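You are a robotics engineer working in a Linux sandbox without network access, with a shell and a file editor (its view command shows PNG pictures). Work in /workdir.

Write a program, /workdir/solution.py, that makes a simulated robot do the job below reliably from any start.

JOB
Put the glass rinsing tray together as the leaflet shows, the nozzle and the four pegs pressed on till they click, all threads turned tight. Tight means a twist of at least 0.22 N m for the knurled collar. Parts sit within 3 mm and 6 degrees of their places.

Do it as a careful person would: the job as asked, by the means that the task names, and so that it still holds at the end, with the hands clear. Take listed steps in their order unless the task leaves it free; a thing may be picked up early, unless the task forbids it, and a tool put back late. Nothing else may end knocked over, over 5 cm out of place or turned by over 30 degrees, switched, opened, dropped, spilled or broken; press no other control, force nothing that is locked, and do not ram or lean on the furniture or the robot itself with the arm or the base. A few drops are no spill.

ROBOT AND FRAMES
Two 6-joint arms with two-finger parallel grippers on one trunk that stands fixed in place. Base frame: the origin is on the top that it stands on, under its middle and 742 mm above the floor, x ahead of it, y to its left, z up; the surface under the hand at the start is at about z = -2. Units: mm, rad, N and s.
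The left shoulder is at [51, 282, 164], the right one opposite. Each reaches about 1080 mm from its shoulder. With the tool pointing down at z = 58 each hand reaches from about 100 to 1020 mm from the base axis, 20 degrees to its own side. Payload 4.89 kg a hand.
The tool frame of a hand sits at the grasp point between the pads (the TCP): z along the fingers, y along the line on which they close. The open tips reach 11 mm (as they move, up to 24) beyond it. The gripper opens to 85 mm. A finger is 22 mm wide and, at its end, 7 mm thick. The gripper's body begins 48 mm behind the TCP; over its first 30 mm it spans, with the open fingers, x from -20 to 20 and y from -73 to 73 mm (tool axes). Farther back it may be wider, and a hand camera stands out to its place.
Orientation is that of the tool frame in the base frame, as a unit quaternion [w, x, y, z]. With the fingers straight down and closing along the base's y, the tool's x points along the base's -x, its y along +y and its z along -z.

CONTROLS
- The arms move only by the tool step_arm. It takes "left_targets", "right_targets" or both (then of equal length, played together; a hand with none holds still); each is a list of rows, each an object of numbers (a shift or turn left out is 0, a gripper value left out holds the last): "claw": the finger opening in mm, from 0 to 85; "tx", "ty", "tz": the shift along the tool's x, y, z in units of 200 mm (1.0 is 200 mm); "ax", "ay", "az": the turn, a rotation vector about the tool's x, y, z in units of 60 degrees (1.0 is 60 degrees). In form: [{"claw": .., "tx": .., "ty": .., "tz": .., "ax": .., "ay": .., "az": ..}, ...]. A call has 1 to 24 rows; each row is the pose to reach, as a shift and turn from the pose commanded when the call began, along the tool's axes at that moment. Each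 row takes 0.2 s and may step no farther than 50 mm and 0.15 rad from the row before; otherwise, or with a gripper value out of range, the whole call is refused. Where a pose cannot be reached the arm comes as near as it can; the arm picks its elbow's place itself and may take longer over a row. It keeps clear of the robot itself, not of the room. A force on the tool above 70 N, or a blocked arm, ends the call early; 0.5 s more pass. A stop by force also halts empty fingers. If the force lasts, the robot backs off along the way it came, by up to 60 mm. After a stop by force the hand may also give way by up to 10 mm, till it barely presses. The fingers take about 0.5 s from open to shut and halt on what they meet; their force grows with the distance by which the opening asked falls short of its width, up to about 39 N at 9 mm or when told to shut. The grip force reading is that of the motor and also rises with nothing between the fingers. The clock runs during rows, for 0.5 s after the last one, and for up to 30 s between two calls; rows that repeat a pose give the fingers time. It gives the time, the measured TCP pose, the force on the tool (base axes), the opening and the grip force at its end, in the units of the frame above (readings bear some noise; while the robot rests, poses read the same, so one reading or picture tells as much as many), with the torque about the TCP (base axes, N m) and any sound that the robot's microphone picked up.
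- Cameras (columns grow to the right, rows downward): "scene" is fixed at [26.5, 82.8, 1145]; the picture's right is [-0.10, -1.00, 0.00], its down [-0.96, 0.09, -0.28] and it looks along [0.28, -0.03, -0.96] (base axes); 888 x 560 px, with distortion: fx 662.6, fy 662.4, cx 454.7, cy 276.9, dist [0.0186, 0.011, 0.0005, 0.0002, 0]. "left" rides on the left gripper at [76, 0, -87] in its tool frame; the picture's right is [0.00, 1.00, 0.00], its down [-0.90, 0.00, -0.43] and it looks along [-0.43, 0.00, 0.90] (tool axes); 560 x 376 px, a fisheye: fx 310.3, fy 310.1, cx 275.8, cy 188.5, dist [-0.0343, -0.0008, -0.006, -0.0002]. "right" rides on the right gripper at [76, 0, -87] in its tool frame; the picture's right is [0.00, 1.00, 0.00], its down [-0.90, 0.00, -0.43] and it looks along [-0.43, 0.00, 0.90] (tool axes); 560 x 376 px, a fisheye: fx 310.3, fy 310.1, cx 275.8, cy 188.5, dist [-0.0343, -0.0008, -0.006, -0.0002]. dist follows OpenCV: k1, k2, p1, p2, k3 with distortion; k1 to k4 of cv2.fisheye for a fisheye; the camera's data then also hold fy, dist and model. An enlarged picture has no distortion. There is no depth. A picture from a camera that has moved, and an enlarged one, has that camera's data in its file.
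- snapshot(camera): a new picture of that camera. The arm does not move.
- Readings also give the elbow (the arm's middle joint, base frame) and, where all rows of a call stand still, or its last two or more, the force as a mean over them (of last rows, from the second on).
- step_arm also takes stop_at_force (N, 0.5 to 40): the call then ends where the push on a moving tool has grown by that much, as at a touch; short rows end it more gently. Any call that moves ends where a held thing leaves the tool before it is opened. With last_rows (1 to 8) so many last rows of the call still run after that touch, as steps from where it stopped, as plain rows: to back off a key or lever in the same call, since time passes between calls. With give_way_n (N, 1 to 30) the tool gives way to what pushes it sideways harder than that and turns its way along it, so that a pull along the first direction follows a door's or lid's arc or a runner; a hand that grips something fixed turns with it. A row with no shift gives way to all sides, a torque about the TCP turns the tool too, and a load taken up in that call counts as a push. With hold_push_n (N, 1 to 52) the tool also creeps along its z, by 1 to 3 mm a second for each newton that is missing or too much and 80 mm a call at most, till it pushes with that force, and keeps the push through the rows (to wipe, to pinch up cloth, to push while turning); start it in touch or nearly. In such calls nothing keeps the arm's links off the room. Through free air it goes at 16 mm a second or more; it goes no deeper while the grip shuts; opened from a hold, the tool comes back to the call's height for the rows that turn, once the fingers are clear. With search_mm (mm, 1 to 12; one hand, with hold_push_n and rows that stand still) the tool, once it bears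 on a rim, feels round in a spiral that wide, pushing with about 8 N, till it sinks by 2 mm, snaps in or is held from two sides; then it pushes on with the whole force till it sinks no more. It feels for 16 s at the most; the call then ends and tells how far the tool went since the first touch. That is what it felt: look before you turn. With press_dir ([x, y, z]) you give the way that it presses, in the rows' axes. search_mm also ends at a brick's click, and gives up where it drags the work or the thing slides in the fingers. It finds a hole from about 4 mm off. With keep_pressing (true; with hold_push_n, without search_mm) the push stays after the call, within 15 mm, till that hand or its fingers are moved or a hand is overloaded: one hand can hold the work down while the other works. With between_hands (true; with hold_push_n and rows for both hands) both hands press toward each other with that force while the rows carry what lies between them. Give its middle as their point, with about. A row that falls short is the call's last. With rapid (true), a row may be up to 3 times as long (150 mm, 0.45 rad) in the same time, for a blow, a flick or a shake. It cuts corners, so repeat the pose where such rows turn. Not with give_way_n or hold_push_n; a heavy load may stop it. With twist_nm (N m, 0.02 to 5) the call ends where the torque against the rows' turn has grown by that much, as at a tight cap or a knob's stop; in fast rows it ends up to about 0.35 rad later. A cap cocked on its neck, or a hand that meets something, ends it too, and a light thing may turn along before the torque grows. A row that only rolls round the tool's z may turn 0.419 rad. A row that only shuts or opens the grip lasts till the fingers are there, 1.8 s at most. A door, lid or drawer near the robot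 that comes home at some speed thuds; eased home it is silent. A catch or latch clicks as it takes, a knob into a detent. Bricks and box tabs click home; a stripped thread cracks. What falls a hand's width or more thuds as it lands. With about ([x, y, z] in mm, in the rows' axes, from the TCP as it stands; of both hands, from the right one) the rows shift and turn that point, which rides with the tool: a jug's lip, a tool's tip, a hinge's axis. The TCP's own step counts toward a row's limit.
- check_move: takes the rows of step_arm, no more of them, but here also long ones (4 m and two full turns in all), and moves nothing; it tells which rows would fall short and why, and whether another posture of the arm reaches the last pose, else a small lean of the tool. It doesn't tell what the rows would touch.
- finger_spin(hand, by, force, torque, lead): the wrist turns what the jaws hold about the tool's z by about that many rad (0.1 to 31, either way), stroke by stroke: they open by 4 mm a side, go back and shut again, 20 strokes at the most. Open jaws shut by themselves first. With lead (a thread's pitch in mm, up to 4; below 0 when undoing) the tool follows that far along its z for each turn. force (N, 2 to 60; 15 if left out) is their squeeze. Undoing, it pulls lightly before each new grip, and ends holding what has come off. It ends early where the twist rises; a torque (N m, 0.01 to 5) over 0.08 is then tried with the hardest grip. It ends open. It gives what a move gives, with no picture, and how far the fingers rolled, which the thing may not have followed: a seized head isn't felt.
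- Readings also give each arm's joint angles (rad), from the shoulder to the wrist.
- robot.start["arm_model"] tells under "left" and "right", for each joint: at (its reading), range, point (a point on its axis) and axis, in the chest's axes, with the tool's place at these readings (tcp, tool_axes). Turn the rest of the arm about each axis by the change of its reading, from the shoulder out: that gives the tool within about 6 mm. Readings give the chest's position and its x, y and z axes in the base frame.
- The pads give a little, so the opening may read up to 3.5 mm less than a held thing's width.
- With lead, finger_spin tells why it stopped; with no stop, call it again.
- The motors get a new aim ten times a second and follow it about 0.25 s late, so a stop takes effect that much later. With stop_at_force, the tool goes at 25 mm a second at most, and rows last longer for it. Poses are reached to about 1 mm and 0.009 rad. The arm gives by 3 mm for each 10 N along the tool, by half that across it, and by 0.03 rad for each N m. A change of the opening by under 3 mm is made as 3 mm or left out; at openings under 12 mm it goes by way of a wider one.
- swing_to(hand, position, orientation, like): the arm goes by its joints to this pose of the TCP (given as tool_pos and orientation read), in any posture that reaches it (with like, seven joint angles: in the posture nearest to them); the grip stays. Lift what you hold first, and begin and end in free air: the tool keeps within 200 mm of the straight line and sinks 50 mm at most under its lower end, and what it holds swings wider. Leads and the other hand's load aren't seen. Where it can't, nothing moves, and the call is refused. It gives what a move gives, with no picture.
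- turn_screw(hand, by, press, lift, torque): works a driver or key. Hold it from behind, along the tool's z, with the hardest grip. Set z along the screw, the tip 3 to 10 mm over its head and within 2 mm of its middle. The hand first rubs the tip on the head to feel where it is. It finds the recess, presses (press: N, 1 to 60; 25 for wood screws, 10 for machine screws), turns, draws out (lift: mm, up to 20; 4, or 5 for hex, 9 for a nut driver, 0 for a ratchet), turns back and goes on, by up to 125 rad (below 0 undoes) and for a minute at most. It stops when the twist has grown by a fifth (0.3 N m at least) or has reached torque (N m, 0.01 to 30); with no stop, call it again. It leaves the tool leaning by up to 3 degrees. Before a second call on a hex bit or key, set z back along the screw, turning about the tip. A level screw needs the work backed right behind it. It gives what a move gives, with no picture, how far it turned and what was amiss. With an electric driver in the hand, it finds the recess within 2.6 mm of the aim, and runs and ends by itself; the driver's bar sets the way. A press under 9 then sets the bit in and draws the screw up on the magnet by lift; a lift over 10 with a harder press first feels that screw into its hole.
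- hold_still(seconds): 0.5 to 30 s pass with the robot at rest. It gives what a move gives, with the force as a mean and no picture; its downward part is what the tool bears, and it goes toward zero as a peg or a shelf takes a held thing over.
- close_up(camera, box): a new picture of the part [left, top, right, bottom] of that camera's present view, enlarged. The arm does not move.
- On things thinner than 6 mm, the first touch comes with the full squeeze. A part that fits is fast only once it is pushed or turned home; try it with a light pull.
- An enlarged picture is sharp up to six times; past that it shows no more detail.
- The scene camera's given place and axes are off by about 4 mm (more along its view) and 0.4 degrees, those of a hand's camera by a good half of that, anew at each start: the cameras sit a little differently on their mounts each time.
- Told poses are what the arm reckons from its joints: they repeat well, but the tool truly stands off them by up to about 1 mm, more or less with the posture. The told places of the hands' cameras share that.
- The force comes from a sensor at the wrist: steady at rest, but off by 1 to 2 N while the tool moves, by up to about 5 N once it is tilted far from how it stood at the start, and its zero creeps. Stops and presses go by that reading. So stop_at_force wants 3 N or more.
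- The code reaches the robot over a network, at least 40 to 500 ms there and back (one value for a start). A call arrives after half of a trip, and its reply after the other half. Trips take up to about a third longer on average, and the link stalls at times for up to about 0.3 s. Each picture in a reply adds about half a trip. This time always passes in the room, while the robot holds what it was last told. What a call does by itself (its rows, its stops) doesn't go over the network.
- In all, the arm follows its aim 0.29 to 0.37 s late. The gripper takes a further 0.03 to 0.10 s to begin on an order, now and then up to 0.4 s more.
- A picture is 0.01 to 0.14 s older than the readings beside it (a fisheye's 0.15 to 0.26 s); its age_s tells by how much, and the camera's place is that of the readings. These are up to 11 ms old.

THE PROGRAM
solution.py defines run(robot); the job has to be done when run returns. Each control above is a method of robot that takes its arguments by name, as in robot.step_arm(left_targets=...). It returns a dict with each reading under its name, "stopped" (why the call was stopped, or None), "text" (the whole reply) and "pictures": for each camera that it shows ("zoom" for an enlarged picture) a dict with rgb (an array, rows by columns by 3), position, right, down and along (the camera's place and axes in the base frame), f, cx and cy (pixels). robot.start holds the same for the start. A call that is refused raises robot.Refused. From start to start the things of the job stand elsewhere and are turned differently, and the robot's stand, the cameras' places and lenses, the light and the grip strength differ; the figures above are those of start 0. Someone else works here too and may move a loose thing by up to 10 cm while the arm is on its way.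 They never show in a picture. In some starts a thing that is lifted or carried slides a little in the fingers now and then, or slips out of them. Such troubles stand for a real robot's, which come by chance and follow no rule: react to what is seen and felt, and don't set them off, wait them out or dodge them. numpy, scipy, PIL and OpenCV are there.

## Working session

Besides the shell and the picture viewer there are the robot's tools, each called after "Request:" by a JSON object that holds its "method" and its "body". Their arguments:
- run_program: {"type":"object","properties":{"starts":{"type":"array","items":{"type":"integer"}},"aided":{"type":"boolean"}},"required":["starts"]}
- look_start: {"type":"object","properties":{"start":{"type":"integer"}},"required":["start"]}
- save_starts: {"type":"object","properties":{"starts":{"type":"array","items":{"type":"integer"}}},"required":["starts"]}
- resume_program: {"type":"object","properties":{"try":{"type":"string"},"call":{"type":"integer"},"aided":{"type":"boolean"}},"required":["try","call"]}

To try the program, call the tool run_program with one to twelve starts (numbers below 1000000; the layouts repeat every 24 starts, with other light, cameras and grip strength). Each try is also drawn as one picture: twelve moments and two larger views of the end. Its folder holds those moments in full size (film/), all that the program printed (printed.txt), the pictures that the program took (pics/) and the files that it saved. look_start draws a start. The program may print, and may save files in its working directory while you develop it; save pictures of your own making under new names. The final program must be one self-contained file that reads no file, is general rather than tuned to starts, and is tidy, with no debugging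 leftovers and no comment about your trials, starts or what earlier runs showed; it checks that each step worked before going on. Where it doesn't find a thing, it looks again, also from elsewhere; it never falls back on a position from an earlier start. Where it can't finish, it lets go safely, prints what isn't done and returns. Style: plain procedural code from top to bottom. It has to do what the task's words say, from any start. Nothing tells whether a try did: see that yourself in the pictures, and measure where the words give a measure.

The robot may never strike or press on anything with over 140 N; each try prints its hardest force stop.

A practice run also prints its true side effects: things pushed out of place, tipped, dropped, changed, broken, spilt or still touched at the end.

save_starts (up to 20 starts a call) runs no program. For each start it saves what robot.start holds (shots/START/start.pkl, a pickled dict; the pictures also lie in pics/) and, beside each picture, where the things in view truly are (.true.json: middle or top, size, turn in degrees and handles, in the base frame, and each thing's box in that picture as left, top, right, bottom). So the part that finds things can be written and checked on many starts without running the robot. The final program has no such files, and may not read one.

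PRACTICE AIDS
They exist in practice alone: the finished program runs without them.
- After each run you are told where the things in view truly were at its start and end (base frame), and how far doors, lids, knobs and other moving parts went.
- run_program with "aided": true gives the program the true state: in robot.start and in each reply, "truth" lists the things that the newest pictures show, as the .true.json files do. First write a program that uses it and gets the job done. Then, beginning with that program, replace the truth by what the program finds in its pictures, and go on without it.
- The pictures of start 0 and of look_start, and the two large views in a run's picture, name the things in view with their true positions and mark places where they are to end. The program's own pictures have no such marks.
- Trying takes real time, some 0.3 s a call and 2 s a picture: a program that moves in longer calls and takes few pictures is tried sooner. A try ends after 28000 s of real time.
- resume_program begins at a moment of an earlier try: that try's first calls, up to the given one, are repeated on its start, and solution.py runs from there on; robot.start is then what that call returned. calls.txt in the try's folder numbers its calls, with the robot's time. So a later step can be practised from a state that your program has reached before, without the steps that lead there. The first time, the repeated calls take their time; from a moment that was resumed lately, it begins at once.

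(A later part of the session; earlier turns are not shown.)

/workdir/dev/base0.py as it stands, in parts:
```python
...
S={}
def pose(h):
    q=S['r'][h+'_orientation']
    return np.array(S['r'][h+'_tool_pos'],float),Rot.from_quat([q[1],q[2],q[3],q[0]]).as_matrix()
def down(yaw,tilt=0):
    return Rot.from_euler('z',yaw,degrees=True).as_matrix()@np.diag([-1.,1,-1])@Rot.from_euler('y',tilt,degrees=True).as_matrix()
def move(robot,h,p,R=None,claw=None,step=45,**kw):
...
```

View /workdir/v/a.png

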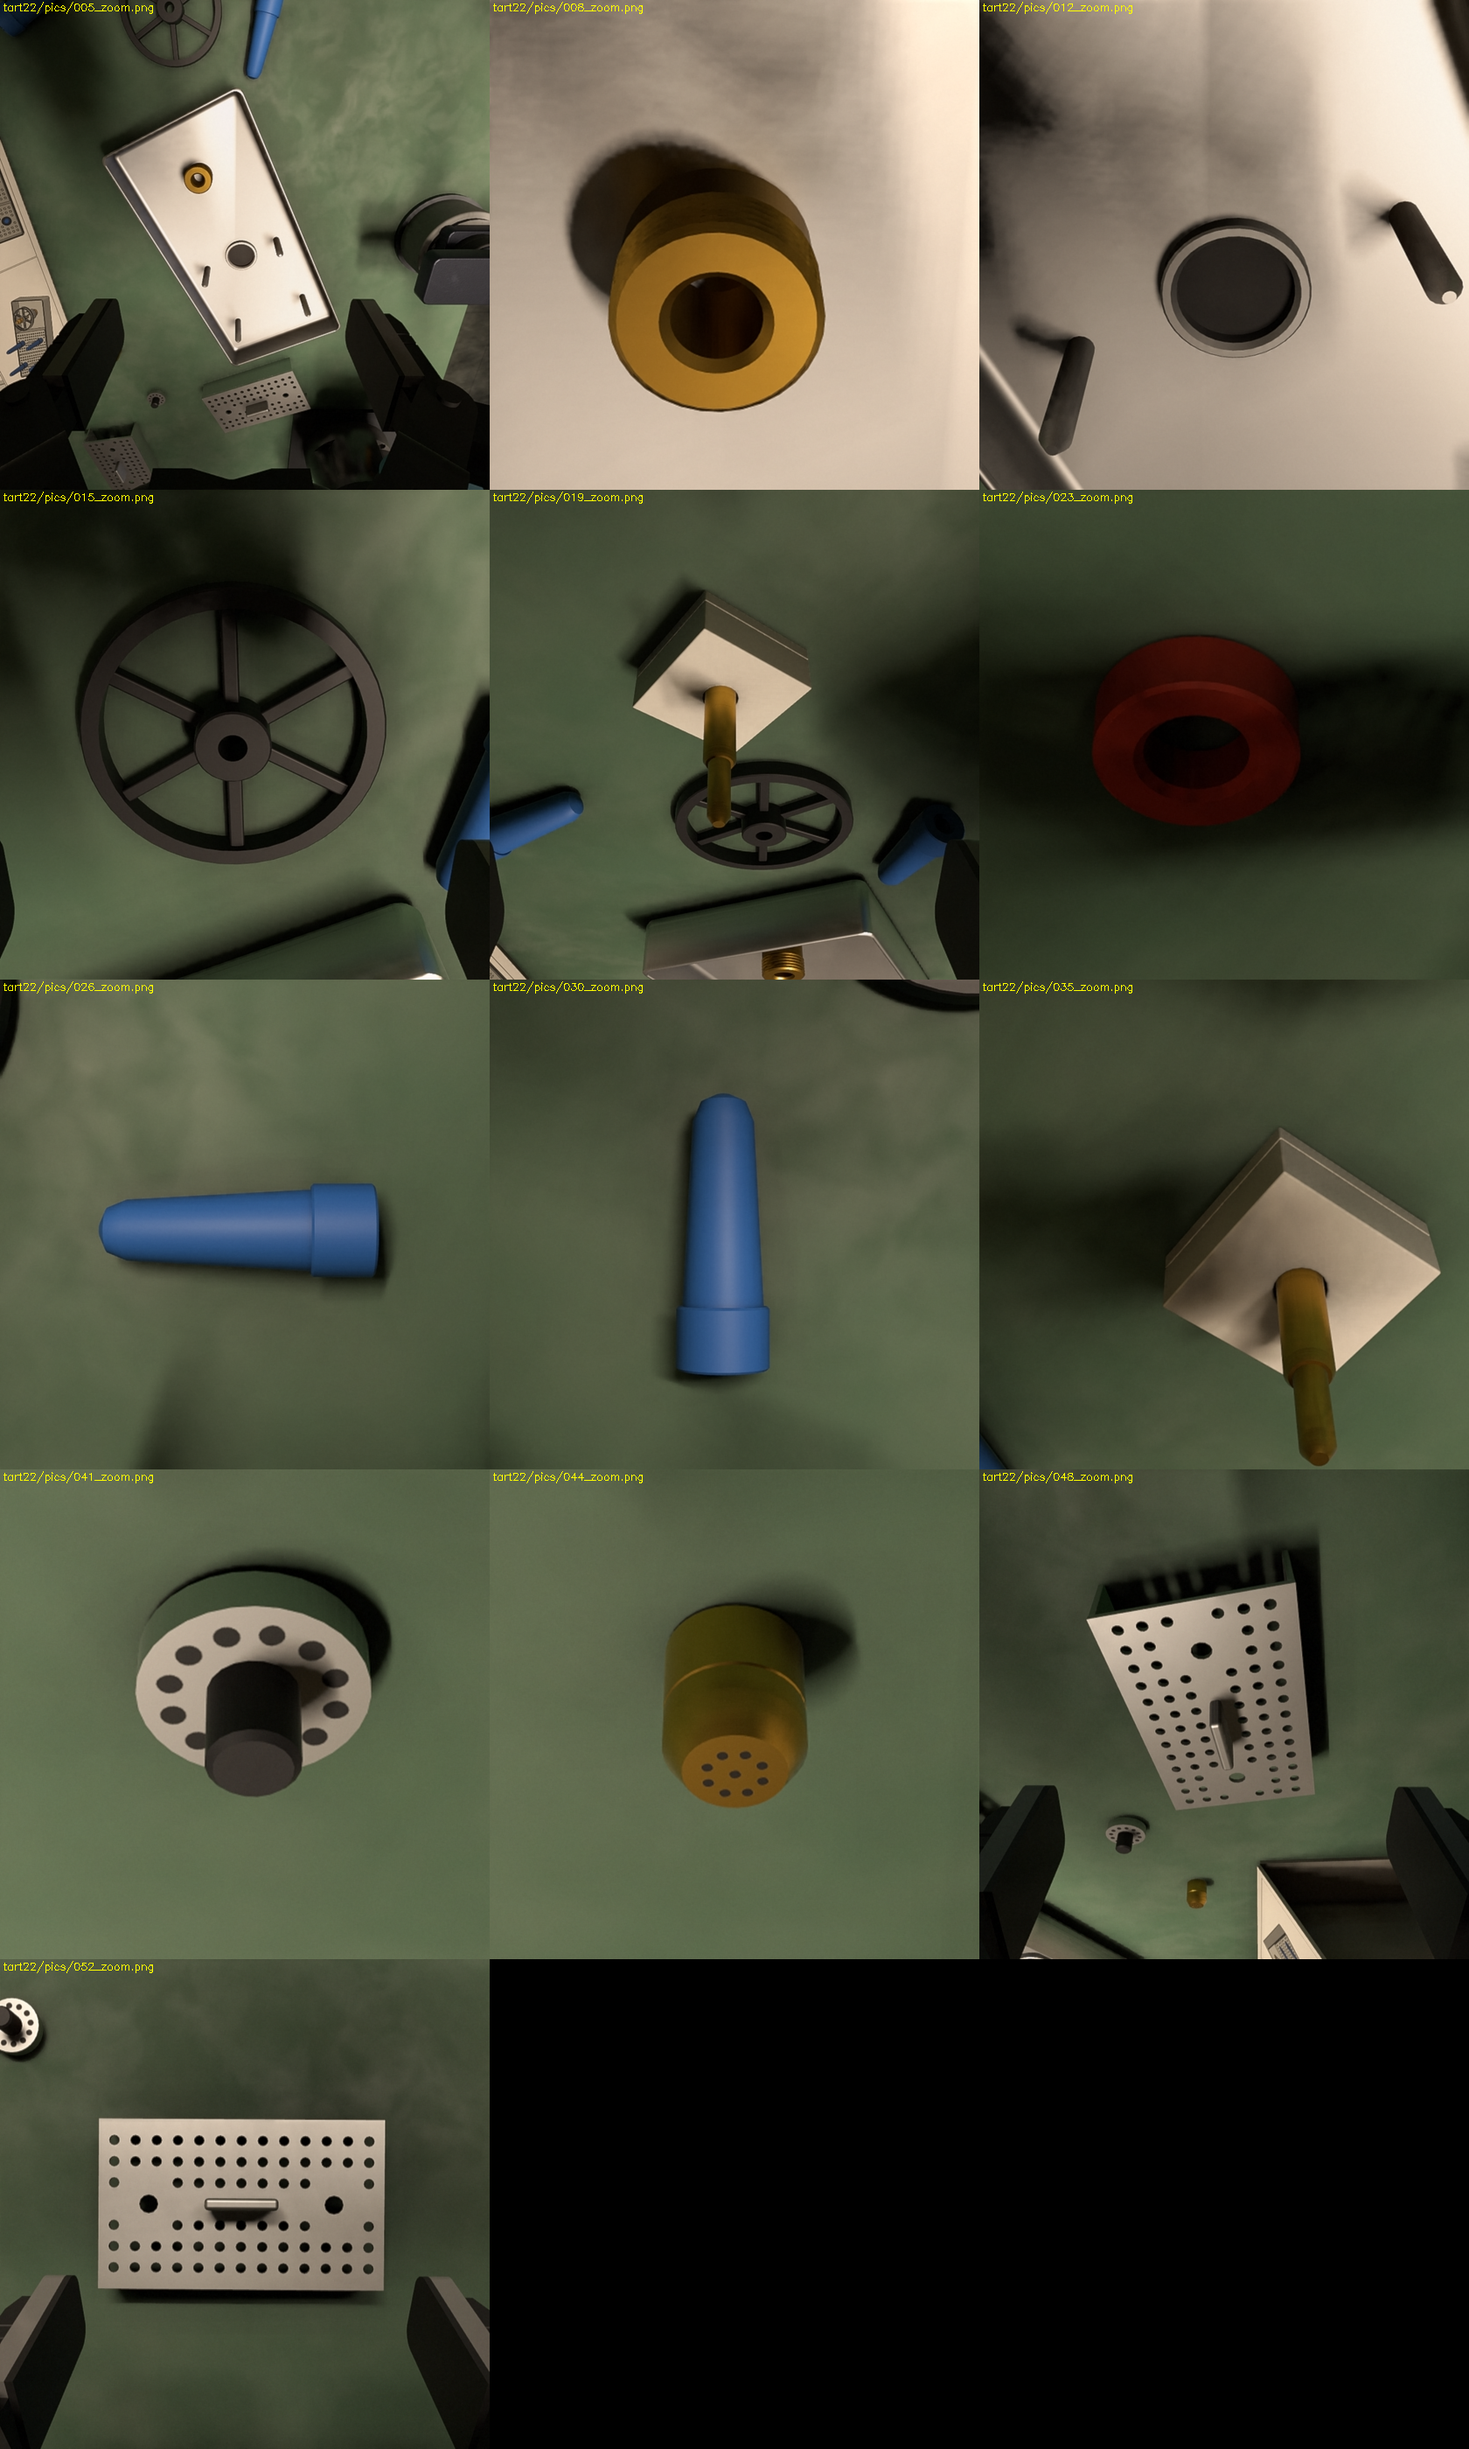

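```bash
cd /workdir; cat > dev/kin.py <<'E'
import numpy as np
from scipy.spatial.transform import Rotation as Rot
SIDE={'left':1.0,'right':-1.0}
UP=np.array([0,0,1.0])
def fk(h,q):
    s=SIDE[h]; q=np.asarray(q,float)
    hd=-s*q[0]
    f=np.array([np.cos(hd),np.sin(hd),0]); n=np.array([-np.sin(hd),np.cos(hd),0])
    b=np.array([60,s*420,164.0])
    e=b+425*(np.sin(q[1])*f+np.cos(q[1])*UP)
    w1=e+392*(np.sin(q[1]+q[2])*f+np.cos(q[1]+q[2])*UP)
    a=q[1]+q[2]-q[3]
    l=np.cos(a)*f-np.sin(a)*UP
    d=-np.sin(a)*f-np.cos(a)*UP
    w3=w1-s*134*n+100*l
    z=np.sin(q[4])*d-s*np.cos(q[4])*n
    x0=-l;y0=np.cross(z,x0)
    x=np.cos(q[5])*x0-s*np.sin(q[5])*y0
    return w3+242*z,np.stack([x,np.cross(z,x),z],1)
def fk_model(m,q7):
    R=np.eye(3);t=np.zeros(3)
    for i in range(7):
        ax=np.array(m['axis'][i]);p=np.array(m['point'][i])
        if not ax.any():continue
        Ri=Rot.from_rotvec(ax/np.linalg.norm(ax)*(q7[i]-m['at'][i])).as_matrix()
        t=t+R@(p-Ri@p);R=R@Ri
    return R@np.array(m['tcp'])+t+[0,0,164],R@np.array(m['tool_axes']).T
if __name__=='__main__':
    import pickle
    for s in range(24):
        d=pickle.load(open(f'shots/{s}/start.pkl','rb'))
        o=[]
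        for h in SIDE:
            q=np.random.uniform(-1.5,1.5,6)
            p,R=fk(h,q);p2,R2=fk_model(d['arm_model'][h],np.insert(q,2,0))
            c=d['pictures'][h];m=d['arm_model'][h]
            Rt=np.array(m['tool_axes']).T
            Rc=Rt.T@np.stack([c['right'],c['down'],c['along']],1)
            Rn=np.array([[0,1,0],[-.9026,0,-.4304],[-.4304,0,.9026]]).T
            o+=[np.abs(p-p2).max().round(2),np.abs(R-R2).max().round(4),m['point'][0],(Rt.T@(c['position']-d[h+'_tool_pos'])).round(1),np.degrees(Rot.from_matrix(Rn.T@Rc).as_rotvec()).round(2),c['f']]
        print(s,*o)
E
python3 dev/kin.py
cat dev/base0.py > solution.py; cat >> solution.py <<'E'
def run(robot):
    S['r']=robot.start
    T=robot.start['truth']
    g=min([t for t in T if t['name']=='drip grid'],key=lambda t:t['centre'][1])
    c=np.array(g['centre'])+[0,0,6]
    out=[]
    def look(h,t,yaw,dist,tilt=0,z=3):
        R=down(yaw,tilt)
        cam=np.array(t)-R@np.array([-0.43,0,0.903])*dist
        p=cam-R@np.array([76,0,-87])
        move(robot,h,p,R)
        a=pose(h)
        S['r']=robot.hold_still(seconds=0.5); b=pose(h)
        r=robot.close_up(camera=h,box=[280-280/z,188-188/z,280+280/z,188+188/z])
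        S['r']=robot.hold_still(seconds=0.5); d=pose(h)
        print('   settle',(b[0]-a[0]).round(2),(d[0]-b[0]).round(2))
        out.append(dict(h=h,pic=r['pictures']['zoom'],r={k:v for k,v in S['r'].items() if k not in('truth','text')}))
    move(robot,'left',[400,pose('left')[0][1],340],down(0))
    move(robot,'right',[400,-500,340],down(0))
    for h,yaws in (('left',[-150,-90,-30,30,90]),('right',[-30,30,90,150,200])):
        for k,yaw in enumerate(yaws):
            for tilt,dist in [(0,200),(25,260),(45,200),(0,300)] if k%2==0 else [(0,200),(-15,230)]:
                look(h,c,yaw,dist,tilt,dist/105)
        move(robot,h,[350,c[1],330],down(yaws[2]))
        move(robot,h,[400,600 if h=='left' else -500,340],down(0))
    pickle.dump(out,open('cal.pkl','wb'))
E
```

```text
0 0.15 0.0001 [60.0, 420.0, 0.0] [ 75.   -0.2 -86.2] [ 0.01 -0.09 -0.02] 310.3 0.03 0.0 [60.0, -420.0, 0.0] [ 76.   -1.5 -88.7] [ 0.02 -0.07 -0.  ] 310.3
1 0.07 0.0002 [60.0, 420.0, 0.0] [ 74.6   0.  -86.6] [-0.16 -0.02 -0.03] 310.3 0.14 0.0001 [60.0, -420.0, 0.0] [ 75.8  -1.7 -88.5] [-0.14 -0.03 -0.04] 310.3
2 0.28 0.0001 [60.0, 420.0, 0.0] [ 74.9  -0.3 -86.4] [ 0.03 -0.04  0.07] 310.3 0.16 0.0001 [60.0, -420.0, 0.0] [ 75.9  -1.6 -88.6] [ 0.03 -0.03  0.06] 310.3
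3 0.09 0.0 [60.0, 420.0, 0.0] [ 75.   -0.2 -86.6] [-0.01  0.04 -0.01] 310.3 0.15 0.0001 [60.0, -420.0, 0.0] [ 75.9  -1.7 -88.6] [-0.03  0.05 -0.04] 310.3
4 0.14 0.0002 [60.0, 420.0, 0.0] [ 75.   -0.2 -86.4] [ 0.04 -0.01  0.07] 310.3 0.06 0.0002 [60.0, -420.0, 0.0] [ 75.8  -1.9 -88.5] [ 0.04 -0.    0.07] 310.3
5 0.09 0.0001 [60.0, 420.0, 0.0] [ 74.9  -0.4 -86.6] [0.02 0.04 0.05] 310.3 0.15 0.0001 [60.0, -420.0, 0.0] [ 75.9  -1.4 -88.6] [0.02 0.04 0.05] 310.3
6 0.09 0.0001 [60.0, 420.0, 0.0] [ 74.8  -0.3 -86.2] [-0.02  0.03 -0.04] 310.3 0.1 0.0002 [60.0, -420.0, 0.0] [ 76.1  -1.5 -88.5] [-0.03  0.02 -0.03] 310.3
7 0.14 0.0001 [60.0, 420.0, 0.0] [ 75.   -0.1 -86.2] [ 0.01 -0.02  0.03] 310.3 0.04 0.0001 [60.0, -420.0, 0.0] [ 75.8  -1.7 -88.8] [ 0.03 -0.03  0.03] 310.3
8 0.06 0.0001 [60.0, 420.0, 0.0] [ 75.1  -0.2 -86.5] [-0.01  0.03  0.04] 310.3 0.08 0.0 [60.0, -420.0, 0.0] [ 75.8  -1.8 -88.7] [-0.01  0.04  0.03] 310.3
9 0.07 0.0001 [60.0, 420.0, 0.0] [ 75.3  -0.4 -86.3] [ 0.09 -0.08 -0.01] 310.3 0.1 0.0001 [60.0, -420.0, 0.0] [ 75.8  -1.8 -88.6] [ 0.1  -0.07  0.01] 310.3
10 0.03 0.0002 [60.0, 420.0, 0.0] [ 74.9  -0.2 -86.2] [0.02 0.03 0.03] 310.3 0.08 0.0001 [60.0, -420.0, 0.0] [ 75.7  -1.5 -88.7] [0.01 0.05 0.03] 310.3
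11 0.18 0.0001 [60.0, 420.0, 0.0] [ 74.9  -0.2 -86.4] [0.1  0.06 0.01] 310.3 0.15 0.0001 [60.0, -420.0, 0.0] [ 75.9  -1.7 -88.4] [0.1  0.06 0.02] 310.3
12 0.13 0.0001 [60.0, 420.0, 0.0] [ 74.8  -0.1 -86.2] [ 0.07 -0.04  0.08] 310.3 0.14 0.0002 [60.0, -420.0, 0.0] [ 76.   -1.6 -88.6] [ 0.06 -0.03  0.1 ] 310.3
13 0.14 0.0001 [60.0, 420.0, 0.0] [ 74.9  -0.3 -86.4] [0.03 0.07 0.08] 310.3 0.19 0.0002 [60.0, -420.0, 0.0] [ 75.9  -1.5 -88.7] [0.04 0.07 0.07] 310.3
14 0.01 0.0001 [60.0, 420.0, 0.0] [ 74.9   0.1 -86.5] [-0.03  0.09  0.06] 310.3 0.17 0.0001 [60.0, -420.0, 0.0] [ 75.7  -1.3 -88.4] [-0.02  0.07  0.05] 310.3
15 0.2 0.0001 [60.0, 420.0, 0.0] [ 75.1  -0.2 -86.4] [0.05 0.05 0.02] 310.3 0.04 0.0 [60.0, -420.0, 0.0] [ 76.2  -1.6 -88.5] [ 0.05  0.05 -0.01] 310.3
16 0.13 0.0001 [60.0, 420.0, 0.0] [ 75.1  -0.2 -86.3] [ 0.06 -0.   -0.09] 310.3 0.12 0.0002 [60.0, -420.0, 0.0] [ 76.   -1.3 -88.9] [ 0.05 -0.01 -0.09] 310.3
17 0.17 0.0001 [60.0, 420.0, 0.0] [ 75.   -0.1 -86.1] [-0.02  0.06  0.02] 310.3 0.14 0.0001 [60.0, -420.0, 0.0] [ 76.   -1.5 -88.3] [-0.02  0.06  0.02] 310.3
18 0.07 0.0001 [60.0, 420.0, 0.0] [ 75.1  -0.2 -86.5] [-0.14  0.05  0.1 ] 310.3 0.03 0.0001 [60.0, -420.0, 0.0] [ 75.8  -1.7 -88.6] [-0.14  0.01  0.11] 310.3
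19 0.11 0.0001 [60.0, 420.0, 0.0] [ 74.8  -0.3 -86.4] [ 0.03 -0.01  0.  ] 310.3 0.22 0.0001 [60.0, -420.0, 0.0] [ 75.8  -1.8 -88.6] [ 0.04  0.01 -0.02] 310.3
20 0.05 0.0001 [60.0, 420.0, 0.0] [ 75.1  -0.4 -86.6] [ 0.03  0.04 -0.06] 310.3 0.15 0.0001 [60.0, -420.0, 0.0] [ 75.7  -1.7 -88.5] [-0.01  0.05 -0.05] 310.3
21 0.18 0.0002 [60.0, 420.0, 0.0] [ 75.2  -0.3 -86.5] [-0.05 -0.09 -0.04] 310.3 0.14 0.0001 [60.0, -420.0, 0.0] [ 75.8  -1.5 -88.5] [-0.06 -0.09 -0.02] 310.3
22 0.13 0.0002 [60.0, 420.0, 0.0] [ 75.1  -0.3 -86.5] [0.03 0.02 0.05] 310.3 0.08 0.0001 [60.0, -420.0, 0.0] [ 76.1  -1.5 -88.3] [0.03 0.04 0.04] 310.3
23 0.09 0.0002 [60.0, 420.0, 0.0] [ 75.2  -0.1 -86.1] [-0.02  0.05  0.  ] 310.3 0.11 0.0001 [60.0, -420.0, 0.0] [ 75.7  -1.8 -88.6] [-0.01  0.05  0.02] 310.3
```

Request:
{"method": "run_program", "body": {"starts": [11,23], "aided": true}}

```text
start 11: the program ran to its end; ended at 180 s after 134 calls; force stops 0; side effects: none; picture: runs/005_start11/film.png
truly, at the start (base frame, mm): rinser pan middle [285.0, -77.0, 27.0], turned -1.0 degrees; drain strainer middle [408.0, 151.0, 10.0], turned 36.0 degrees; valve stem middle [283.0, -428.0, 42.0], turned -89.0 degrees; red seal middle [126.0, -225.0, 4.0], turned -169.0 degrees; black rinser star middle [293.0, -296.0, 6.0], turned 179.0 degrees; drip grid middle [281.0, 117.0, 22.0], turned -68.0 degrees; drip grid middle [267.0, 354.0, 22.0], turned 162.0 degrees; knurled collar middle [389.0, -375.0, 12.0], turned 122.0 degrees; spray nozzle middle [448.0, 322.0, 10.0], turned 131.0 degrees; blue glass peg middle [391.0, -467.0, 9.0], turned 92.0 degrees; blue glass peg middle [447.0, -256.0, 9.0], turned -162.0 degrees; blue glass peg middle [559.0, -311.0, 9.0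], turned 138.0 degrees; blue glass peg middle [485.0, -511.0, 9.0], turned -23.0 degrees; leaflet middle [633.0, -28.0, 132.0], turned -92.0 degrees; stem holder middle [283.0, -428.0, 10.0], turned -89.0 degrees
truly, at the end (base frame, mm): rinser pan middle [285.0, -77.0, 27.0], turned -1.0 degrees; drain strainer middle [408.0, 151.0, 10.0], turned 36.0 degrees; valve stem middle [283.0, -428.0, 42.0], turned -89.0 degrees; red seal middle [126.0, -225.0, 4.0], turned -169.0 degrees; black rinser star middle [293.0, -296.0, 6.0], turned 179.0 degrees; drip grid middle [281.0, 117.0, 22.0], turned -68.0 degrees; drip grid middle [267.0, 354.0, 22.0], turned 162.0 degrees; knurled collar middle [389.0, -375.0, 12.0], turned 122.0 degrees; spray nozzle middle [448.0, 322.0, 10.0], turned 131.0 degrees; blue glass peg middle [391.0, -467.0, 9.0], turned 92.0 degrees; blue glass peg middle [447.0, -256.0, 9.0], turned -162.0 degrees; blue glass peg middle [559.0, -311.0, 9.0], turned 138.0 degrees; blue glass peg middle [485.0, -511.0, 9.0], turned -23.0 degrees; stem holder middle [283.0, -428.0, 10.0], turned -89.0 degrees
 right [235.1 143.5 211.9] n 6 err [-0.1 -0.6  1. ] [-0.0048  0.0054  0.0022] F [0.6, 0.2, -0.4] w 85.2 None real 1.31 clk 109.8
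   settle [ 0.3 -0.1 -0.2] [0. 0. 0.]
move right [272.3 112.  121.6] n 8 err [ 0.76  0.3  -0.4 ] [0.0019 0.0005 0.0016] F [0.1, 0.9, 0.1] w 85.2 None real 1.41 clk 115.2
   settle [ 0.   0.  -0.1] [0. 0. 0.]
move right [234.8  90.3 138.7] n 2 err [-0.59 -0.52  0.05] [-0.0008  0.002   0.0015] F [-0.4, 1.1, -0.5] w 85.2 None real 0.85 clk 119.5
   settle [0.  0.1 0. ] [0. 0. 0.]
move right [281.  107.  121.6] n 8 err [0.5 0.1 1. ] [-0.0014  0.0014 -0.0028] F [-0.3, 0.9, -0.6] w 85.2 None real 1.68 clk 125.2
   settle [-0.2 -0.1 -0.1] [ 0.   0.  -0.1]
move right [281.  147.  177.1] n 4 err [-0.9  -0.41 -0.16] [ 0.0038 -0.0016  0.0023] F [0.1, -0.5, 0.4] w 85.2 None real 1.05 clk 129.9
   settle [0.  0.  0.1] [0. 0. 0.]
move right [281.  176.1 101.3] n 3 err [ 0.1   0.69 -0.36] [ 0.0013 -0.0036  0.0005] F [-1.1, -1.3, 0.0] w 85.2 None real 1.4 clk 134.6
   settle [-0.1  0.  -0.1] [0. 0. 0.]
move right [281.   64.  211.9] n 6 err [-0.1  0.6  0.4] [0.     0.0028 0.0014] F [0.1, 0.6, 0.0] w 85.2 None real 1.26 clk 139.7
   settle [0.2 0.1 0. ] [0. 0. 0.]
move right [289.7 112.  121.6] n 8 err [ 0.04  0.1  -0.1 ] [-0.0019  0.0005 -0.0016] F [0.5, 0.4, -0.2] w 85.2 None real 1.51 clk 145.2
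   settle [0.  0.  0.2] [ 0.   0.  -0.1]
move right [327.2  90.3 138.7] n 2 err [ 0.19 -0.42 -0.05] [ 0.0013  0.0039 -0.0015] F [0.8, 1.0, 0.1] w 85.2 None real 0.9 clk 149.6
   settle [-0.2  0.  -0.1] [0. 0. 0.]
move right [290.4 120.4 121.6] n 7 err [ 0.3   0.48 -0.1 ] [-0.0036 -0.0027  0.0013] F [0.5, 0.3, -0.5] w 85.2 None real 1.41 clk 154.8
   settle [-0.4  0.   0.2] [0.1 0.  0. ]
move right [252.8 106.7 177.1] n 4 err [ 0.7  -0.74  0.94] [ 0.0073  0.001  -0.0015] F [0.1, 1.4, -0.5] w 85.2 None real 1.61 clk 159.5
   settle [-0.3 -0.4 -0.5] [0. 0. 0.]
move right [225.5  96.8 101.3] n 3 err [ 0.05  0.62 -0.76] [-0.0017  0.0044 -0.0001] F [-0.7, 1.8, -0.9] w 85.2 None real 1.04 clk 164.1
   settle [0.  0.2 0.2] [ 0.   0.  -0.1]
move right [330.8 135.1 211.9] n 6 err [-0.6  -0.43  1.1 ] [0.     0.     0.0013] F [0.3, 0.6, -1.0] w 85.2 None real 1.74 clk 169.2
   settle [-0.1  0.  -0.1] [0. 0. 0.]
move right [350. 117. 330.] n 14 err [ 0.1  0.2 -0.4] [ 0.0028 -0.     -0.    ] F [0.1, 0.7, 0.2] w 85.2 None real 2.13 clk 175.9
move right [ 400 -500  340] n 14 err [ 1.4  0.6 -0.6] [-0.006  0.002 -0.004] F [0.7, 0.9, -0.8] w 85.2 None real 2.17 clk 179.6

start 23: the program ran to its end; ended at 151 s after 134 calls; force stops 0; side effects: none; picture: runs/005_start23/film.png
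truly, at the start (base frame, mm): rinser pan middle [272.0, -93.0, 18.0], turned -88.0 degrees; drain strainer middle [147.0, -39.0, 1.0], turned 157.0 degrees; valve stem middle [356.0, -487.0, 33.0], turned -71.0 degrees; red seal middle [432.0, -199.0, -5.0], turned -165.0 degrees; black rinser star middle [350.0, -357.0, -3.0], turned -158.0 degrees; drip grid middle [310.0, 146.0, 13.0], turned -89.0 degrees; drip grid middle [324.0, 306.0, 13.0], turned -80.0 degrees; knurled collar middle [524.0, -503.0, 3.0], turned 42.0 degrees; spray nozzle middle [166.0, 119.0, 1.0], turned 44.0 degrees; blue glass peg middle [390.0, -50.0, 0.0], turned 105.0 degrees; blue glass peg middle [446.0, -542.0, 0.0], turned -154.0 degrees; blue glass peg middle [132.0, -549.0, 0.0], turned 157.0 degrees; blue glass peg middle [583.0, -382.0, 0.0], turned 35.0 degrees; leaflet middle [587.0, -108.0, 123.0], turned -93.0 degrees
truly, at the end (base frame, mm): rinser pan middle [272.0, -93.0, 18.0], turned -88.0 degrees; drain strainer middle [147.0, -39.0, 1.0], turned 157.0 degrees; valve stem middle [356.0, -487.0, 33.0], turned -71.0 degrees; red seal middle [432.0, -199.0, -5.0], turned -165.0 degrees; black rinser star middle [350.0, -357.0, -3.0], turned -158.0 degrees; drip grid middle [310.0, 146.0, 13.0], turned -89.0 degrees; drip grid middle [324.0, 306.0, 13.0], turned -80.0 degrees; knurled collar middle [524.0, -503.0, 3.0], turned 42.0 degrees; spray nozzle middle [166.0, 119.0, 1.0], turned 44.0 degrees; blue glass peg middle [390.0, -50.0, 0.0], turned 105.0 degrees; blue glass peg middle [446.0, -542.0, 0.0], turned -154.0 degrees; blue glass peg middle [132.0, -549.0, 0.0], turned 157.0 degrees; blue glass peg middle [583.0, -382.0, 0.0], turned 35.0 degrees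; stem holder middle [356.0, -487.0, 1.0], turned -71.0 degrees; red chilli oil pot middle [444.0, 743.0, 23.0], turned -92.0 degrees
ove right [264.1 172.5 202.9] n 6 err [ 0.5 -0.8  0.6] [-0.0019  0.0005  0.0022] F [0.1, 0.1, -0.2] w 85.1 None real 1.29 clk 93.0
   settle [ 0.1  0.  -0.3] [0.  0.1 0. ]
move right [301.3 141.  112.6] n 8 err [-0.24 -0.1  -0.3 ] [0.0009 0.0044 0.0016] F [-0.6, 0.3, 0.2] w 85.1 None real 1.44 clk 97.5
   settle [-0.1  0.   0.1] [0. 0. 0.]
move right [263.8 119.3 129.7] n 2 err [ 0.51 -0.02  0.35] [-0.0035 -0.007  -0.0051] F [-0.3, 0.1, -0.4] w 85.1 None real 0.74 clk 100.7
   settle [ 0.   0.2 -0.3] [0.  0.  0.1]
move right [310.  136.  112.6] n 8 err [-0.3  0.1  0. ] [0.0014 0.0014 0.0014] F [0.0, -0.3, -0.1] w 85.1 None real 1.33 clk 105.2
   settle [-0.1 -0.1  0. ] [0. 0. 0.]
move right [310.  176.  168.1] n 4 err [ 0.6   0.19 -0.26] [-0.0008  0.0015 -0.0031] F [0.4, -0.6, -1.0] w 85.1 None real 0.88 clk 109.1
   settle [-0.4 -0.4 -0.1] [0.  0.1 0. ]
move right [310.  205.1  92.3] n 3 err [0.4  0.79 0.94] [-0.0008 -0.0094 -0.0018] F [0.5, -0.7, -1.7] w 85.1 None real 1.65 clk 113.4
   settle [ 0.  -0.1 -0.1] [0. 0. 0.]
move right [310.   93.  202.9] n 6 err [-0.1  0.1  0.5] [ 0.0028 -0.      0.0014] F [0.3, 0.1, -0.1] w 85.1 None real 1.27 clk 117.5
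   settle [ 0.2  0.1 -0.1] [0. 0. 0.]
move right [318.7 141.  112.6] n 8 err [-0.66  0.2   0.  ] [-0.0044 -0.0009 -0.0036] F [0.1, -0.1, 0.4] w 85.1 None real 1.51 clk 122.1
   settle [ 0.  -0.1  0.2] [-0.1  0.   0. ]
move right [356.2 119.3 129.7] n 2 err [ 0.49 -0.12 -0.55] [ 0.0011  0.0038 -0.0034] F [0.1, 0.2, 0.0] w 85.1 None real 1.04 clk 125.4
   settle [0.  0.1 0. ] [0. 0. 0.]
move right [319.4 149.4 112.6] n 7 err [ 0.2  -0.02  0.5 ] [0.     0.     0.0033] F [0.1, 0.1, 0.2] w 85.1 None real 1.35 clk 129.8
   settle [0.  0.2 0. ] [0. 0. 0.]
move right [281.8 135.7 168.1] n 4 err [-0.2  -0.54  0.64] [0.0063 0.0007 0.0027] F [-0.9, 0.3, 0.1] w 85.1 None real 1.04 clk 133.5
   settle [ 0.2  0.2 -0.2] [0. 0. 0.]
move right [254.5 125.8  92.3] n 3 err [ 0.05 -0.18 -0.06] [-0.0025 -0.0047  0.0003] F [-1.2, 0.0, -0.7] w 85.1 None real 0.83 clk 137.0
   settle [0.1 0.  0.1] [0. 0. 0.]
move right [359.8 164.1 202.9] n 6 err [-0.7  -0.23  0.6 ] [0.0016 0.0023 0.0013] F [0.0, 0.0, 0.1] w 85.1 None real 1.29 clk 141.2
   settle [ 0.  -0.1 -0.1] [0. 0. 0.]
move right [350. 146. 330.] n 14 err [ 0.1  0.8 -0.7] [ 0.0057  0.0028 -0.0028] F [0.0, 0.0, -0.2] w 85.1 None real 2.13 clk 146.9
move right [ 400 -500  340] n 15 err [ 1.   0.5 -1.1] [-0.006  0.004 -0.002] F [-0.2, 0.4, -0.2] w 85.1 None real 2.75 clk 150.6
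```

```bash
cd /workdir; cat > dev/cal1.py <<'E'
import numpy as np,cv2,pickle,sys,json
from scipy.spatial.transform import Rotation as Rot
from scipy.optimize import least_squares
sys.path.insert(0,'dev')
from kin import *
MOUNT={'left':np.array([75.0,-0.2,-86.35]),'right':np.array([75.9,-1.6,-88.55])}
Rn=np.array([[0,1,0],[-.9026,0,-.4304],[-.4304,0,.9026]]).T
def cam(p):
    R=np.stack([p['right'],p['down'],p['along']],1)
    return np.array(p['position'],float),Rot.from_matrix(R).as_matrix()
def proj(p,C,R,X):
    Y=(X-C)@R
    return Y[...,:2]/Y[...,2:]*p['f']+[p['cx'],p['cy']]
def rect(p,c,yaw,res=0.25,W=120,H=180):
    C,R=cam(p)
    xs,ys=np.meshgrid(np.arange(-W/2,W/2,res),np.arange(-H/2,H/2,res))
    Rz=Rot.from_euler('z',yaw,degrees=True).as_matrix()
    X=np.stack([xs,ys,0*xs],-1)@Rz.T+c
    uv=proj(p,C,R,X).astype(np.float32)
    return cv2.remap(p['rgb'],uv[...,0],uv[...,1],cv2.INTER_LINEAR),uv
holes=np.array([(i,j) for i in range(-3,4) for j in range(-6,7) if i!=0 and not(abs(i)==1 and abs(j) in(4,5))],float)
if __name__=='__main__':
  for s in (11,23):
    D=pickle.load(open(f'runs/005_start{s}/cal.pkl','rb'))
    T=json.load(open(f'shots/{s}/pics/000_scene.true.json'))['things']
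    g=min([t for t in T if t['name']=='drip grid'],key=lambda t:t['centre'][1])
    c=np.array(g['centre'])+[0,0,4.]
    obs=[];ims=[]
    for d in D:
        p=d['pic'];im,uv=rect(p,c,g['yaw'])
        L=np.log(cv2.GaussianBlur(im.astype(np.float32).mean(2),(0,0),1)+5)
        gx=cv2.Sobel(L,cv2.CV_32F,1,0);gy=cv2.Sobel(L,cv2.CV_32F,0,1)
        m=np.hypot(gx,gy)+0.15;gx/=m;gy/=m
        yy,xx=np.mgrid[-16:17,-16:17];rr=np.hypot(xx,yy)+1e-6;k=np.exp(-(rr-10.6)**2/2);k/=k.sum()
        sc=cv2.filter2D(gx,-1,k*xx/rr)+cv2.filter2D(gy,-1,k*yy/rr)
        hp=(holes*11/0.25+[240,360]).astype(int)
        best=max(((sc[hp[:,1]+b,hp[:,0]+a].mean(),a,b) for a in range(-20,21) for b in range(-20,21)))
        o=[]
        for hh,(x,y) in zip(holes,hp+best[1:]):
            w=sc[y-5:y+6,x-5:x+6]
            if w.max()<0.6: continue
            j,i=np.unravel_index(w.argmax(),w.shape);x+=i-5;y+=j-5
            dx=(sc[y,x-1]-sc[y,x+1])/(2*(sc[y,x-1]-2*sc[y,x]+sc[y,x+1]));dy=(sc[y-1,x]-sc[y+1,x])/(2*(sc[y-1,x]-2*sc[y,x]+sc[y+1,x]))
            u=uv[y,x]+dx*(uv[y,x+1]-uv[y,x])+dy*(uv[y+1,x]-uv[y,x])
            o.append([*hh,*u])
        obs.append(np.array(o));ims.append(im)
    for h in SIDE:
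        V=[(d,o) for d,o in zip(D,obs) if d['h']==h and len(o)>20]
        def model(x,d,o,e=np.zeros(6)):
            C,R=cam(d['pic']);Rt=R@Rn.T
            C=C+Rt@x[:3]+e[:3];R=Rot.from_rotvec(e[3:]).as_matrix()@R@Rot.from_rotvec(x[3:6]).as_matrix()
            X=np.c_[o[:,:2]*x[10],0*o[:,0]]@Rot.from_euler('z',x[9]).as_matrix().T+x[6:9]
            p=dict(d['pic']);p['f']*=1+x[11]
            return ((proj(p,C,R,X)-o[:,2:])/p['f']*np.linalg.norm(C-x[6:9]))
        for freef in (0,1):
            x0=np.r_[np.zeros(6),c,np.radians(g['yaw']),11,0]
            r=least_squares(lambda x:np.r_[np.concatenate([model(x,d,o).ravel() for d,o in V]),x[11]*(1 if freef else 1e6)],x0,loss='soft_l1',f_scale=0.2,x_scale='jac')
            x=r.x
            print(s,h,len(V),'dC',x[:3].round(2),'dR',np.degrees(x[3:6]).round(3),'pos',x[6:9].round(2),np.degrees(x[9]).round(2),'pitch',x[10].round(4),'f',x[11].round(5),'rms',r.fun.std().round(3),'true',g['centre'],g['foot_top_z'])
        for d,o in V:
            e=model(x,d,o)
            r2=least_squares(lambda e:model(x,d,o,e).ravel(),np.zeros(6),loss='soft_l1',f_scale=0.05)
            C,R=cam(d['pic']);Rt=R@Rn.T
            q=np.delete(d['r'][h+'_joint angles'],2);pf,Rf=fk(h,q)
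            print('   ',len(o),e.mean(0).round(2),e.std(0).round(2),r2.fun.std().round(3),'mount',(Rt.T@(C-d['r'][h+'_tool_pos'])).round(1),'fk',(pf-d['r'][h+'_tool_pos']).round(1),Rot.from_matrix(Rf.T@Rt).as_rotvec().round(4))
E
python3 dev/cal1.py
```

```text
11 left 16 dC [ 0.57 -0.8   2.43] dR [-0.071  0.164 -0.303] pos [280.87 116.78  27.58] -67.52 pitch 11.0285 f -0.0 rms 0.186 true [281.0, 117.0, 22.0] [-1.0, 45.0]
11 left 16 dC [ 0.59 -0.8   2.41] dR [-0.071  0.164 -0.301] pos [280.87 116.78  27.59] -67.52 pitch 11.0598 f -0.00283 rms 0.186 true [281.0, 117.0, 22.0] [-1.0, 45.0]
    69 [-0.11  0.12] [0.04 0.04] 0.03 mount [ 74.9  -0.1 -86.3] fk [-0.3  0.  -0. ] [ 0.0017 -0.0003  0.0001]
    70 [0.02 0.03] [0.02 0.03] 0.019 mount [ 74.9  -0.4 -86.4] fk [ 0.2  0.4 -0.1] [ 0.0017 -0.0014  0.0017]
    69 [-0.15 -0.23] [0.05 0.03] 0.033 mount [ 74.9  -0.3 -86.7] fk [-0.3  0.2 -0.3] [ 0.0013 -0.0016 -0.0005]
    70 [-0.02 -0.04] [0.02 0.03] 0.008 mount [ 75.2  -0.2 -86.5] fk [ 0.5  0.  -0.1] [ 0.002  -0.0002  0.0008]
    67 [-0.01  0.08] [0.07 0.04] 0.05 mount [ 75.1  -0.3 -86.2] fk [ 0.4  0.4 -0.2] [0.0011 0.0002 0.0012]
    66 [-0.11  0.04] [0.05 0.04] 0.025 mount [ 75.1  -0.2 -86.4] fk [-0.3 -0.2 -0.2] [ 0.0011  0.0017 -0.0022]
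    69 [-0.01 -0.21] [0.07 0.08] 0.042 mount [ 75.   -0.3 -86.2] fk [-0.4  0.2 -0.5] [-0.0005  0.0001  0.0003]
    70 [0.06 0.25] [0.03 0.02] 0.008 mount [ 75.3  -0.3 -86.4] fk [-0.2 -0.3 -0.3] [ 0.0005  0.0014 -0.0006]
    70 [0.02 0.47] [0.04 0.05] 0.039 mount [ 75.3  -0.2 -86. ] fk [-0.3 -0.1  0.3] [ 0.0002  0.002  -0.0009]
    70 [0.16 0.02] [0.04 0.05] 0.037 mount [ 75.1  -0.5 -86.5] fk [-0.2 -0.4  0.3] [ 0.      0.0031 -0.0018]
    69 [-0.13 -0.13] [0.04 0.06] 0.047 mount [ 75.1  -0.  -86.4] fk [ 0.  -0.2 -0.1] [-0.0018  0.0015 -0.0017]
    66 [0.34 0.09] [0.05 0.06] 0.053 mount [ 75.2  -0.4 -86.4] fk [ 0.3 -0.3  0.1] [-0.0021  0.0015  0.0002]
    68 [0.15 0.  ] [0.12 0.07] 0.088 mount [ 74.8  -0.1 -86.6] fk [-0.1  0.7 -0. ] [-0.0011  0.      0.0001]
    70 [-0.02  0.05] [0.02 0.02] 0.008 mount [ 74.9  -0.1 -86.3] fk [-0.2  0.1 -0.3] [-0.0015 -0.     -0.0011]
    70 [ 0.28 -0.19] [0.05 0.03] 0.015 mount [ 74.7  -0.  -86.2] fk [ 0.1  0.  -0.1] [-0.001  -0.0017 -0.0006]
    70 [-0.42 -0.24] [0.06 0.1 ] 0.078 mount [ 74.8   0.1 -86.3] fk [ 0.1 -0.2  0.5] [-0.0033 -0.0018 -0.001 ]
11 right 16 dC [-0.57  3.06 -0.29] dR [-0.1   -0.019  0.229] pos [279.69 116.87  26.78] -67.89 pitch 10.9651 f 0.0 rms 0.168 true [281.0, 117.0, 22.0] [-1.0, 45.0]
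11 right 16 dC [-0.58  3.07 -0.25] dR [-0.098 -0.022  0.239] pos [279.69 116.87  26.76] -67.9 pitch 10.9025 f 0.00576 rms 0.168 true [281.0, 117.0, 22.0] [-1.0, 45.0]
    70 [0.08 0.01] [0.08 0.1 ] 0.03 mount [ 76.3  -1.9 -88.2] fk [0.1 0.1 0.4] [ 0.0015  0.0028 -0.0011]
    70 [0.04 0.29] [0.03 0.03] 0.011 mount [ 76.3  -1.8 -88.4] fk [-0.4  0.3  0.8] [0.0002 0.0017 0.0008]
    70 [-0.18  0.03] [0.07 0.1 ] 0.035 mount [ 76.3  -1.6 -88.5] fk [-0.6 -0.2  0.2] [-0.0017  0.0027  0.0007]
    70 [0.01 0.08] [0.04 0.07] 0.04 mount [ 75.9  -1.2 -88.4] fk [0.4 0.1 0.4] [ 0.0001  0.003  -0.0003]
    70 [ 0.16 -0.13] [0.03 0.07] 0.021 mount [ 76.2  -1.5 -88.8] fk [-0.1 -0.2  0.6] [-0.0025  0.001  -0.0001]
    64 [-0.07  0.02] [0.04 0.1 ] 0.036 mount [ 75.8  -1.3 -88.4] fk [0.  0.6 0.6] [-0.0016  0.0033  0.0006]
    69 [0.09 0.02] [0.04 0.06] 0.036 mount [ 75.6  -1.5 -88.7] fk [0.6 0.3 0.5] [-0.003  -0.0001 -0.0013]
    70 [0.04 0.08] [0.03 0.02] 0.011 mount [ 75.9  -1.3 -88.7] fk [-0.5  0.2  0. ] [-0.002  -0.0013  0.    ]
    70 [ 0.15 -0.  ] [0.06 0.04] 0.015 mount [ 75.8  -1.3 -88.5] fk [-0.1  0.4  0.3] [-0.0004  0.0012 -0.0016]
    70 [-0.42 -0.14] [0.07 0.08] 0.05 mount [ 75.9  -1.3 -88.6] fk [ 0.6 -0.5 -0.6] [-0.0009 -0.0024 -0.0021]
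    70 [-0.04  0.12] [0.04 0.08] 0.033 mount [ 76.   -1.5 -88.7] fk [-0.2 -0.4 -0.8] [ 0.0017 -0.0013 -0.0011]
    66 [ 0.18 -0.22] [0.05 0.1 ] 0.014 mount [ 75.6  -1.7 -88.8] fk [-0.4  0.   0.1] [ 0.001  -0.0019  0.0011]
    70 [-0.18  0.2 ] [0.03 0.08] 0.029 mount [ 75.9  -1.6 -88.6] fk [0.1 0.1 0. ] [ 0.0025 -0.0022  0.0011]
    69 [-0.02 -0.1 ] [0.11 0.08] 0.084 mount [ 75.6  -1.7 -88.6] fk [ 0.5 -0.   0.7] [ 0.002  -0.0025  0.0007]
    67 [-0.25 -0.24] [0.14 0.12] 0.065 mount [ 75.6  -1.7 -88.9] fk [-0.1 -0.5 -0.1] [ 0.002  -0.0013  0.001 ]
    70 [ 0.14 -0.03] [0.03 0.09] 0.01 mount [ 76.   -1.7 -88.4] fk [ 0.1 -0.4 -0.2] [ 0.0031 -0.0017  0.0002]
23 left 16 dC [-0.9  -1.66  3.29] dR [ 0.188 -0.099  0.034] pos [309.72 146.21  18.33] -89.29 pitch 10.9992 f 0.0 rms 0.368 true [310.0, 146.0, 13.0] [-10.0, 36.0]
23 left 16 dC [-0.93 -1.65  3.34] dR [ 0.187 -0.098  0.033] pos [309.72 146.21  18.32] -89.29 pitch 10.9519 f 0.00422 rms 0.366 true [310.0, 146.0, 13.0] [-10.0, 36.0]
    70 [ 0.06 -0.15] [0.48 0.89] 0.713 mount [ 75.1  -0.3 -86.4] fk [ 0.2  0.2 -0.2] [0.0005 0.0007 0.0002]
    70 [-0.11 -0.02] [0.02 0.02] 0.017 mount [ 74.9  -0.1 -86.3] fk [-0.1 -0.   0.2] [0.0016 0.0015 0.0011]
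    70 [-0.32 -0.11] [0.03 0.03] 0.021 mount [ 74.7   0.1 -86.1] fk [-0.   0.1 -0.2] [0.0006 0.0014 0.0008]
    70 [-0.02  0.11] [0.04 0.04] 0.011 mount [ 75.   -0.3 -86. ] fk [-0.3 -0.3 -0.4] [ 0.0009  0.0013 -0.0007]
    67 [0.02 0.09] [0.32 0.03] 0.221 mount [ 75.   -0.3 -86.2] fk [ 0.4  0.1 -0.1] [-0.0006  0.0009  0.0007]
    59 [0.13 0.03] [1.02 0.04] 0.734 mount [ 75.2   0.1 -86.5] fk [-0.   0.2  0. ] [-0.0006  0.0006 -0.    ]
    59 [-0.01  0.1 ] [0.15 0.26] 0.207 mount [ 74.9   0.  -86.4] fk [ 0.2 -0.2  0.1] [-0.0014  0.0007 -0.0009]
    70 [-0.09 -0.04] [0.01 0.02] 0.015 mount [ 75.   -0.2 -86.4] fk [-0.2  0.3  0.2] [-0.001   0.0007  0.0007]
    70 [0.18 0.08] [0.04 0.05] 0.039 mount [ 75.1  -0.1 -86.3] fk [-0.  -0.2  0.2] [-0.0006  0.0011 -0.0017]
    70 [0.02 0.07] [0.04 0.07] 0.042 mount [ 75.2  -0.1 -86.3] fk [ 0.1 -0.3  0.1] [-0.0015  0.0017 -0.0014]
    58 [-0.07  0.02] [0.04 0.09] 0.06 mount [ 74.9   0.1 -86.2] fk [-0.2  0.1 -0.1] [-0.0012 -0.0007  0.0002]
    40 [ 0.08 -0.19] [0.09 0.06] 0.061 mount [ 74.8  -0.2 -86.1] fk [-0.3  0.2 -0.3] [ 0.     -0.0003  0.0004]
    66 [ 0.29 -0.05] [1.22 0.04] 0.866 mount [ 74.7  -0.2 -86.2] fk [-0.2  0.  -0.1] [ 0.0009 -0.0004 -0.0006]
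    70 [0.09 0.05] [0.02 0.01] 0.014 mount [ 74.8  -0.4 -86.3] fk [ 0.2 -0.2  0.1] [ 0.0004 -0.001  -0.0013]
    70 [-0.14  0.01] [0.07 0.03] 0.045 mount [ 74.7  -0.3 -86.4] fk [ 0.1 -0.1  0. ] [ 0.0006 -0.     -0.0021]
    67 [ 0.06 -0.27] [0.04 0.03] 0.015 mount [ 74.6  -0.5 -86.6] fk [-0.1  0.3 -0.5] [ 0.0017  0.0003 -0.0011]
23 right 16 dC [0.26 2.88 3.02] dR [ 0.057 -0.03   0.004] pos [309.54 146.18  18.57] -89.3 pitch 10.9971 f 0.0 rms 0.342 true [310.0, 146.0, 13.0] [-10.0, 36.0]
23 right 16 dC [0.25 2.88 3.03] dR [ 0.057 -0.03   0.005] pos [309.54 146.18  18.57] -89.3 pitch 10.9911 f 0.00053 rms 0.342 true [310.0, 146.0, 13.0] [-10.0, 36.0]
    61 [ 0.05 -0.18] [0.24 0.4 ] 0.331 mount [ 75.6  -1.6 -88.6] fk [ 0.6 -0.2  0.5] [-0.0004  0.001  -0.0016]
    70 [-0.13  0.1 ] [0.01 0.02] 0.012 mount [ 76.   -1.6 -88.3] fk [ 0.2 -0.2 -0.6] [-0.0006  0.001  -0.0013]
    70 [ 0.04 -0.11] [0.04 0.03] 0.013 mount [ 75.8  -1.5 -88.5] fk [ 0.  -0.1  0.7] [ 0.0002 -0.0001 -0.0004]
    70 [ 0.04 -0.11] [0.02 0.03] 0.016 mount [ 76.   -1.7 -88.7] fk [-0.1  0.3 -0.4] [-0.001  -0.0007 -0.0003]
    60 [-0.24  0.24] [0.83 1.5 ] 1.225 mount [ 75.7  -1.2 -88.6] fk [-0.2  0.9  0.3] [ 0.0003 -0.      0.0004]
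    55 [-0.05 -0.05] [0.07 0.04] 0.054 mount [ 75.7  -1.5 -88.5] fk [ 0.2  0.4 -0.2] [ 0.0003 -0.001  -0.0008]
    66 [-0.04  0.05] [0.55 0.05] 0.397 mount [ 75.9  -1.7 -88.6] fk [-0.1  0.3 -0.5] [ 0.0001 -0.0011  0.0013]
    70 [0.03 0.04] [0.02 0.01] 0.012 mount [ 75.9  -1.7 -88.6] fk [ 0.  -0.2 -0.8] [ 0.0017 -0.0022 -0.0008]
    70 [0.12 0.08] [0.02 0.03] 0.019 mount [ 75.8  -1.7 -88.5] fk [-0.1  0.4  0.5] [-0.0008  0.0006  0.0001]
    67 [-0.33 -0.03] [0.03 0.02] 0.018 mount [ 75.7  -1.4 -88.7] fk [-0.2  0.1  0.6] [-0.0008 -0.0005  0.001 ]
    70 [0.03 0.17] [0.03 0.04] 0.034 mount [ 76.2  -1.8 -88.5] fk [-0.5  0.  -0.3] [ 0.0018 -0.001   0.0001]
    69 [-0.27 -0.08] [0.08 0.08] 0.063 mount [ 75.7  -1.5 -88.7] fk [-0.2 -0.2 -0.1] [ 0.0017 -0.0002 -0.0012]
    70 [-0.01  0.02] [0.03 0.05] 0.034 mount [ 75.9  -1.8 -88.7] fk [ 0.   0.3 -0.1] [ 0.0003  0.0009 -0.0012]
    70 [ 0.19 -0.15] [0.04 0.03] 0.032 mount [ 75.8  -1.8 -88.5] fk [ 0.  -0.8  0. ] [0.0022 0.0004 0.0001]
    68 [ 0.02 -0.02] [0.06 0.04] 0.049 mount [ 76.   -1.9 -88.4] fk [ 0.1  0.1 -0.2] [ 0.0016  0.001  -0.001 ]
    70 [0.16 0.21] [0.01 0.01] 0.008 mount [ 76.2  -1.8 -88.3] fk [-0.2  0.  -0.4] [0.0017 0.0007 0.0007]
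```

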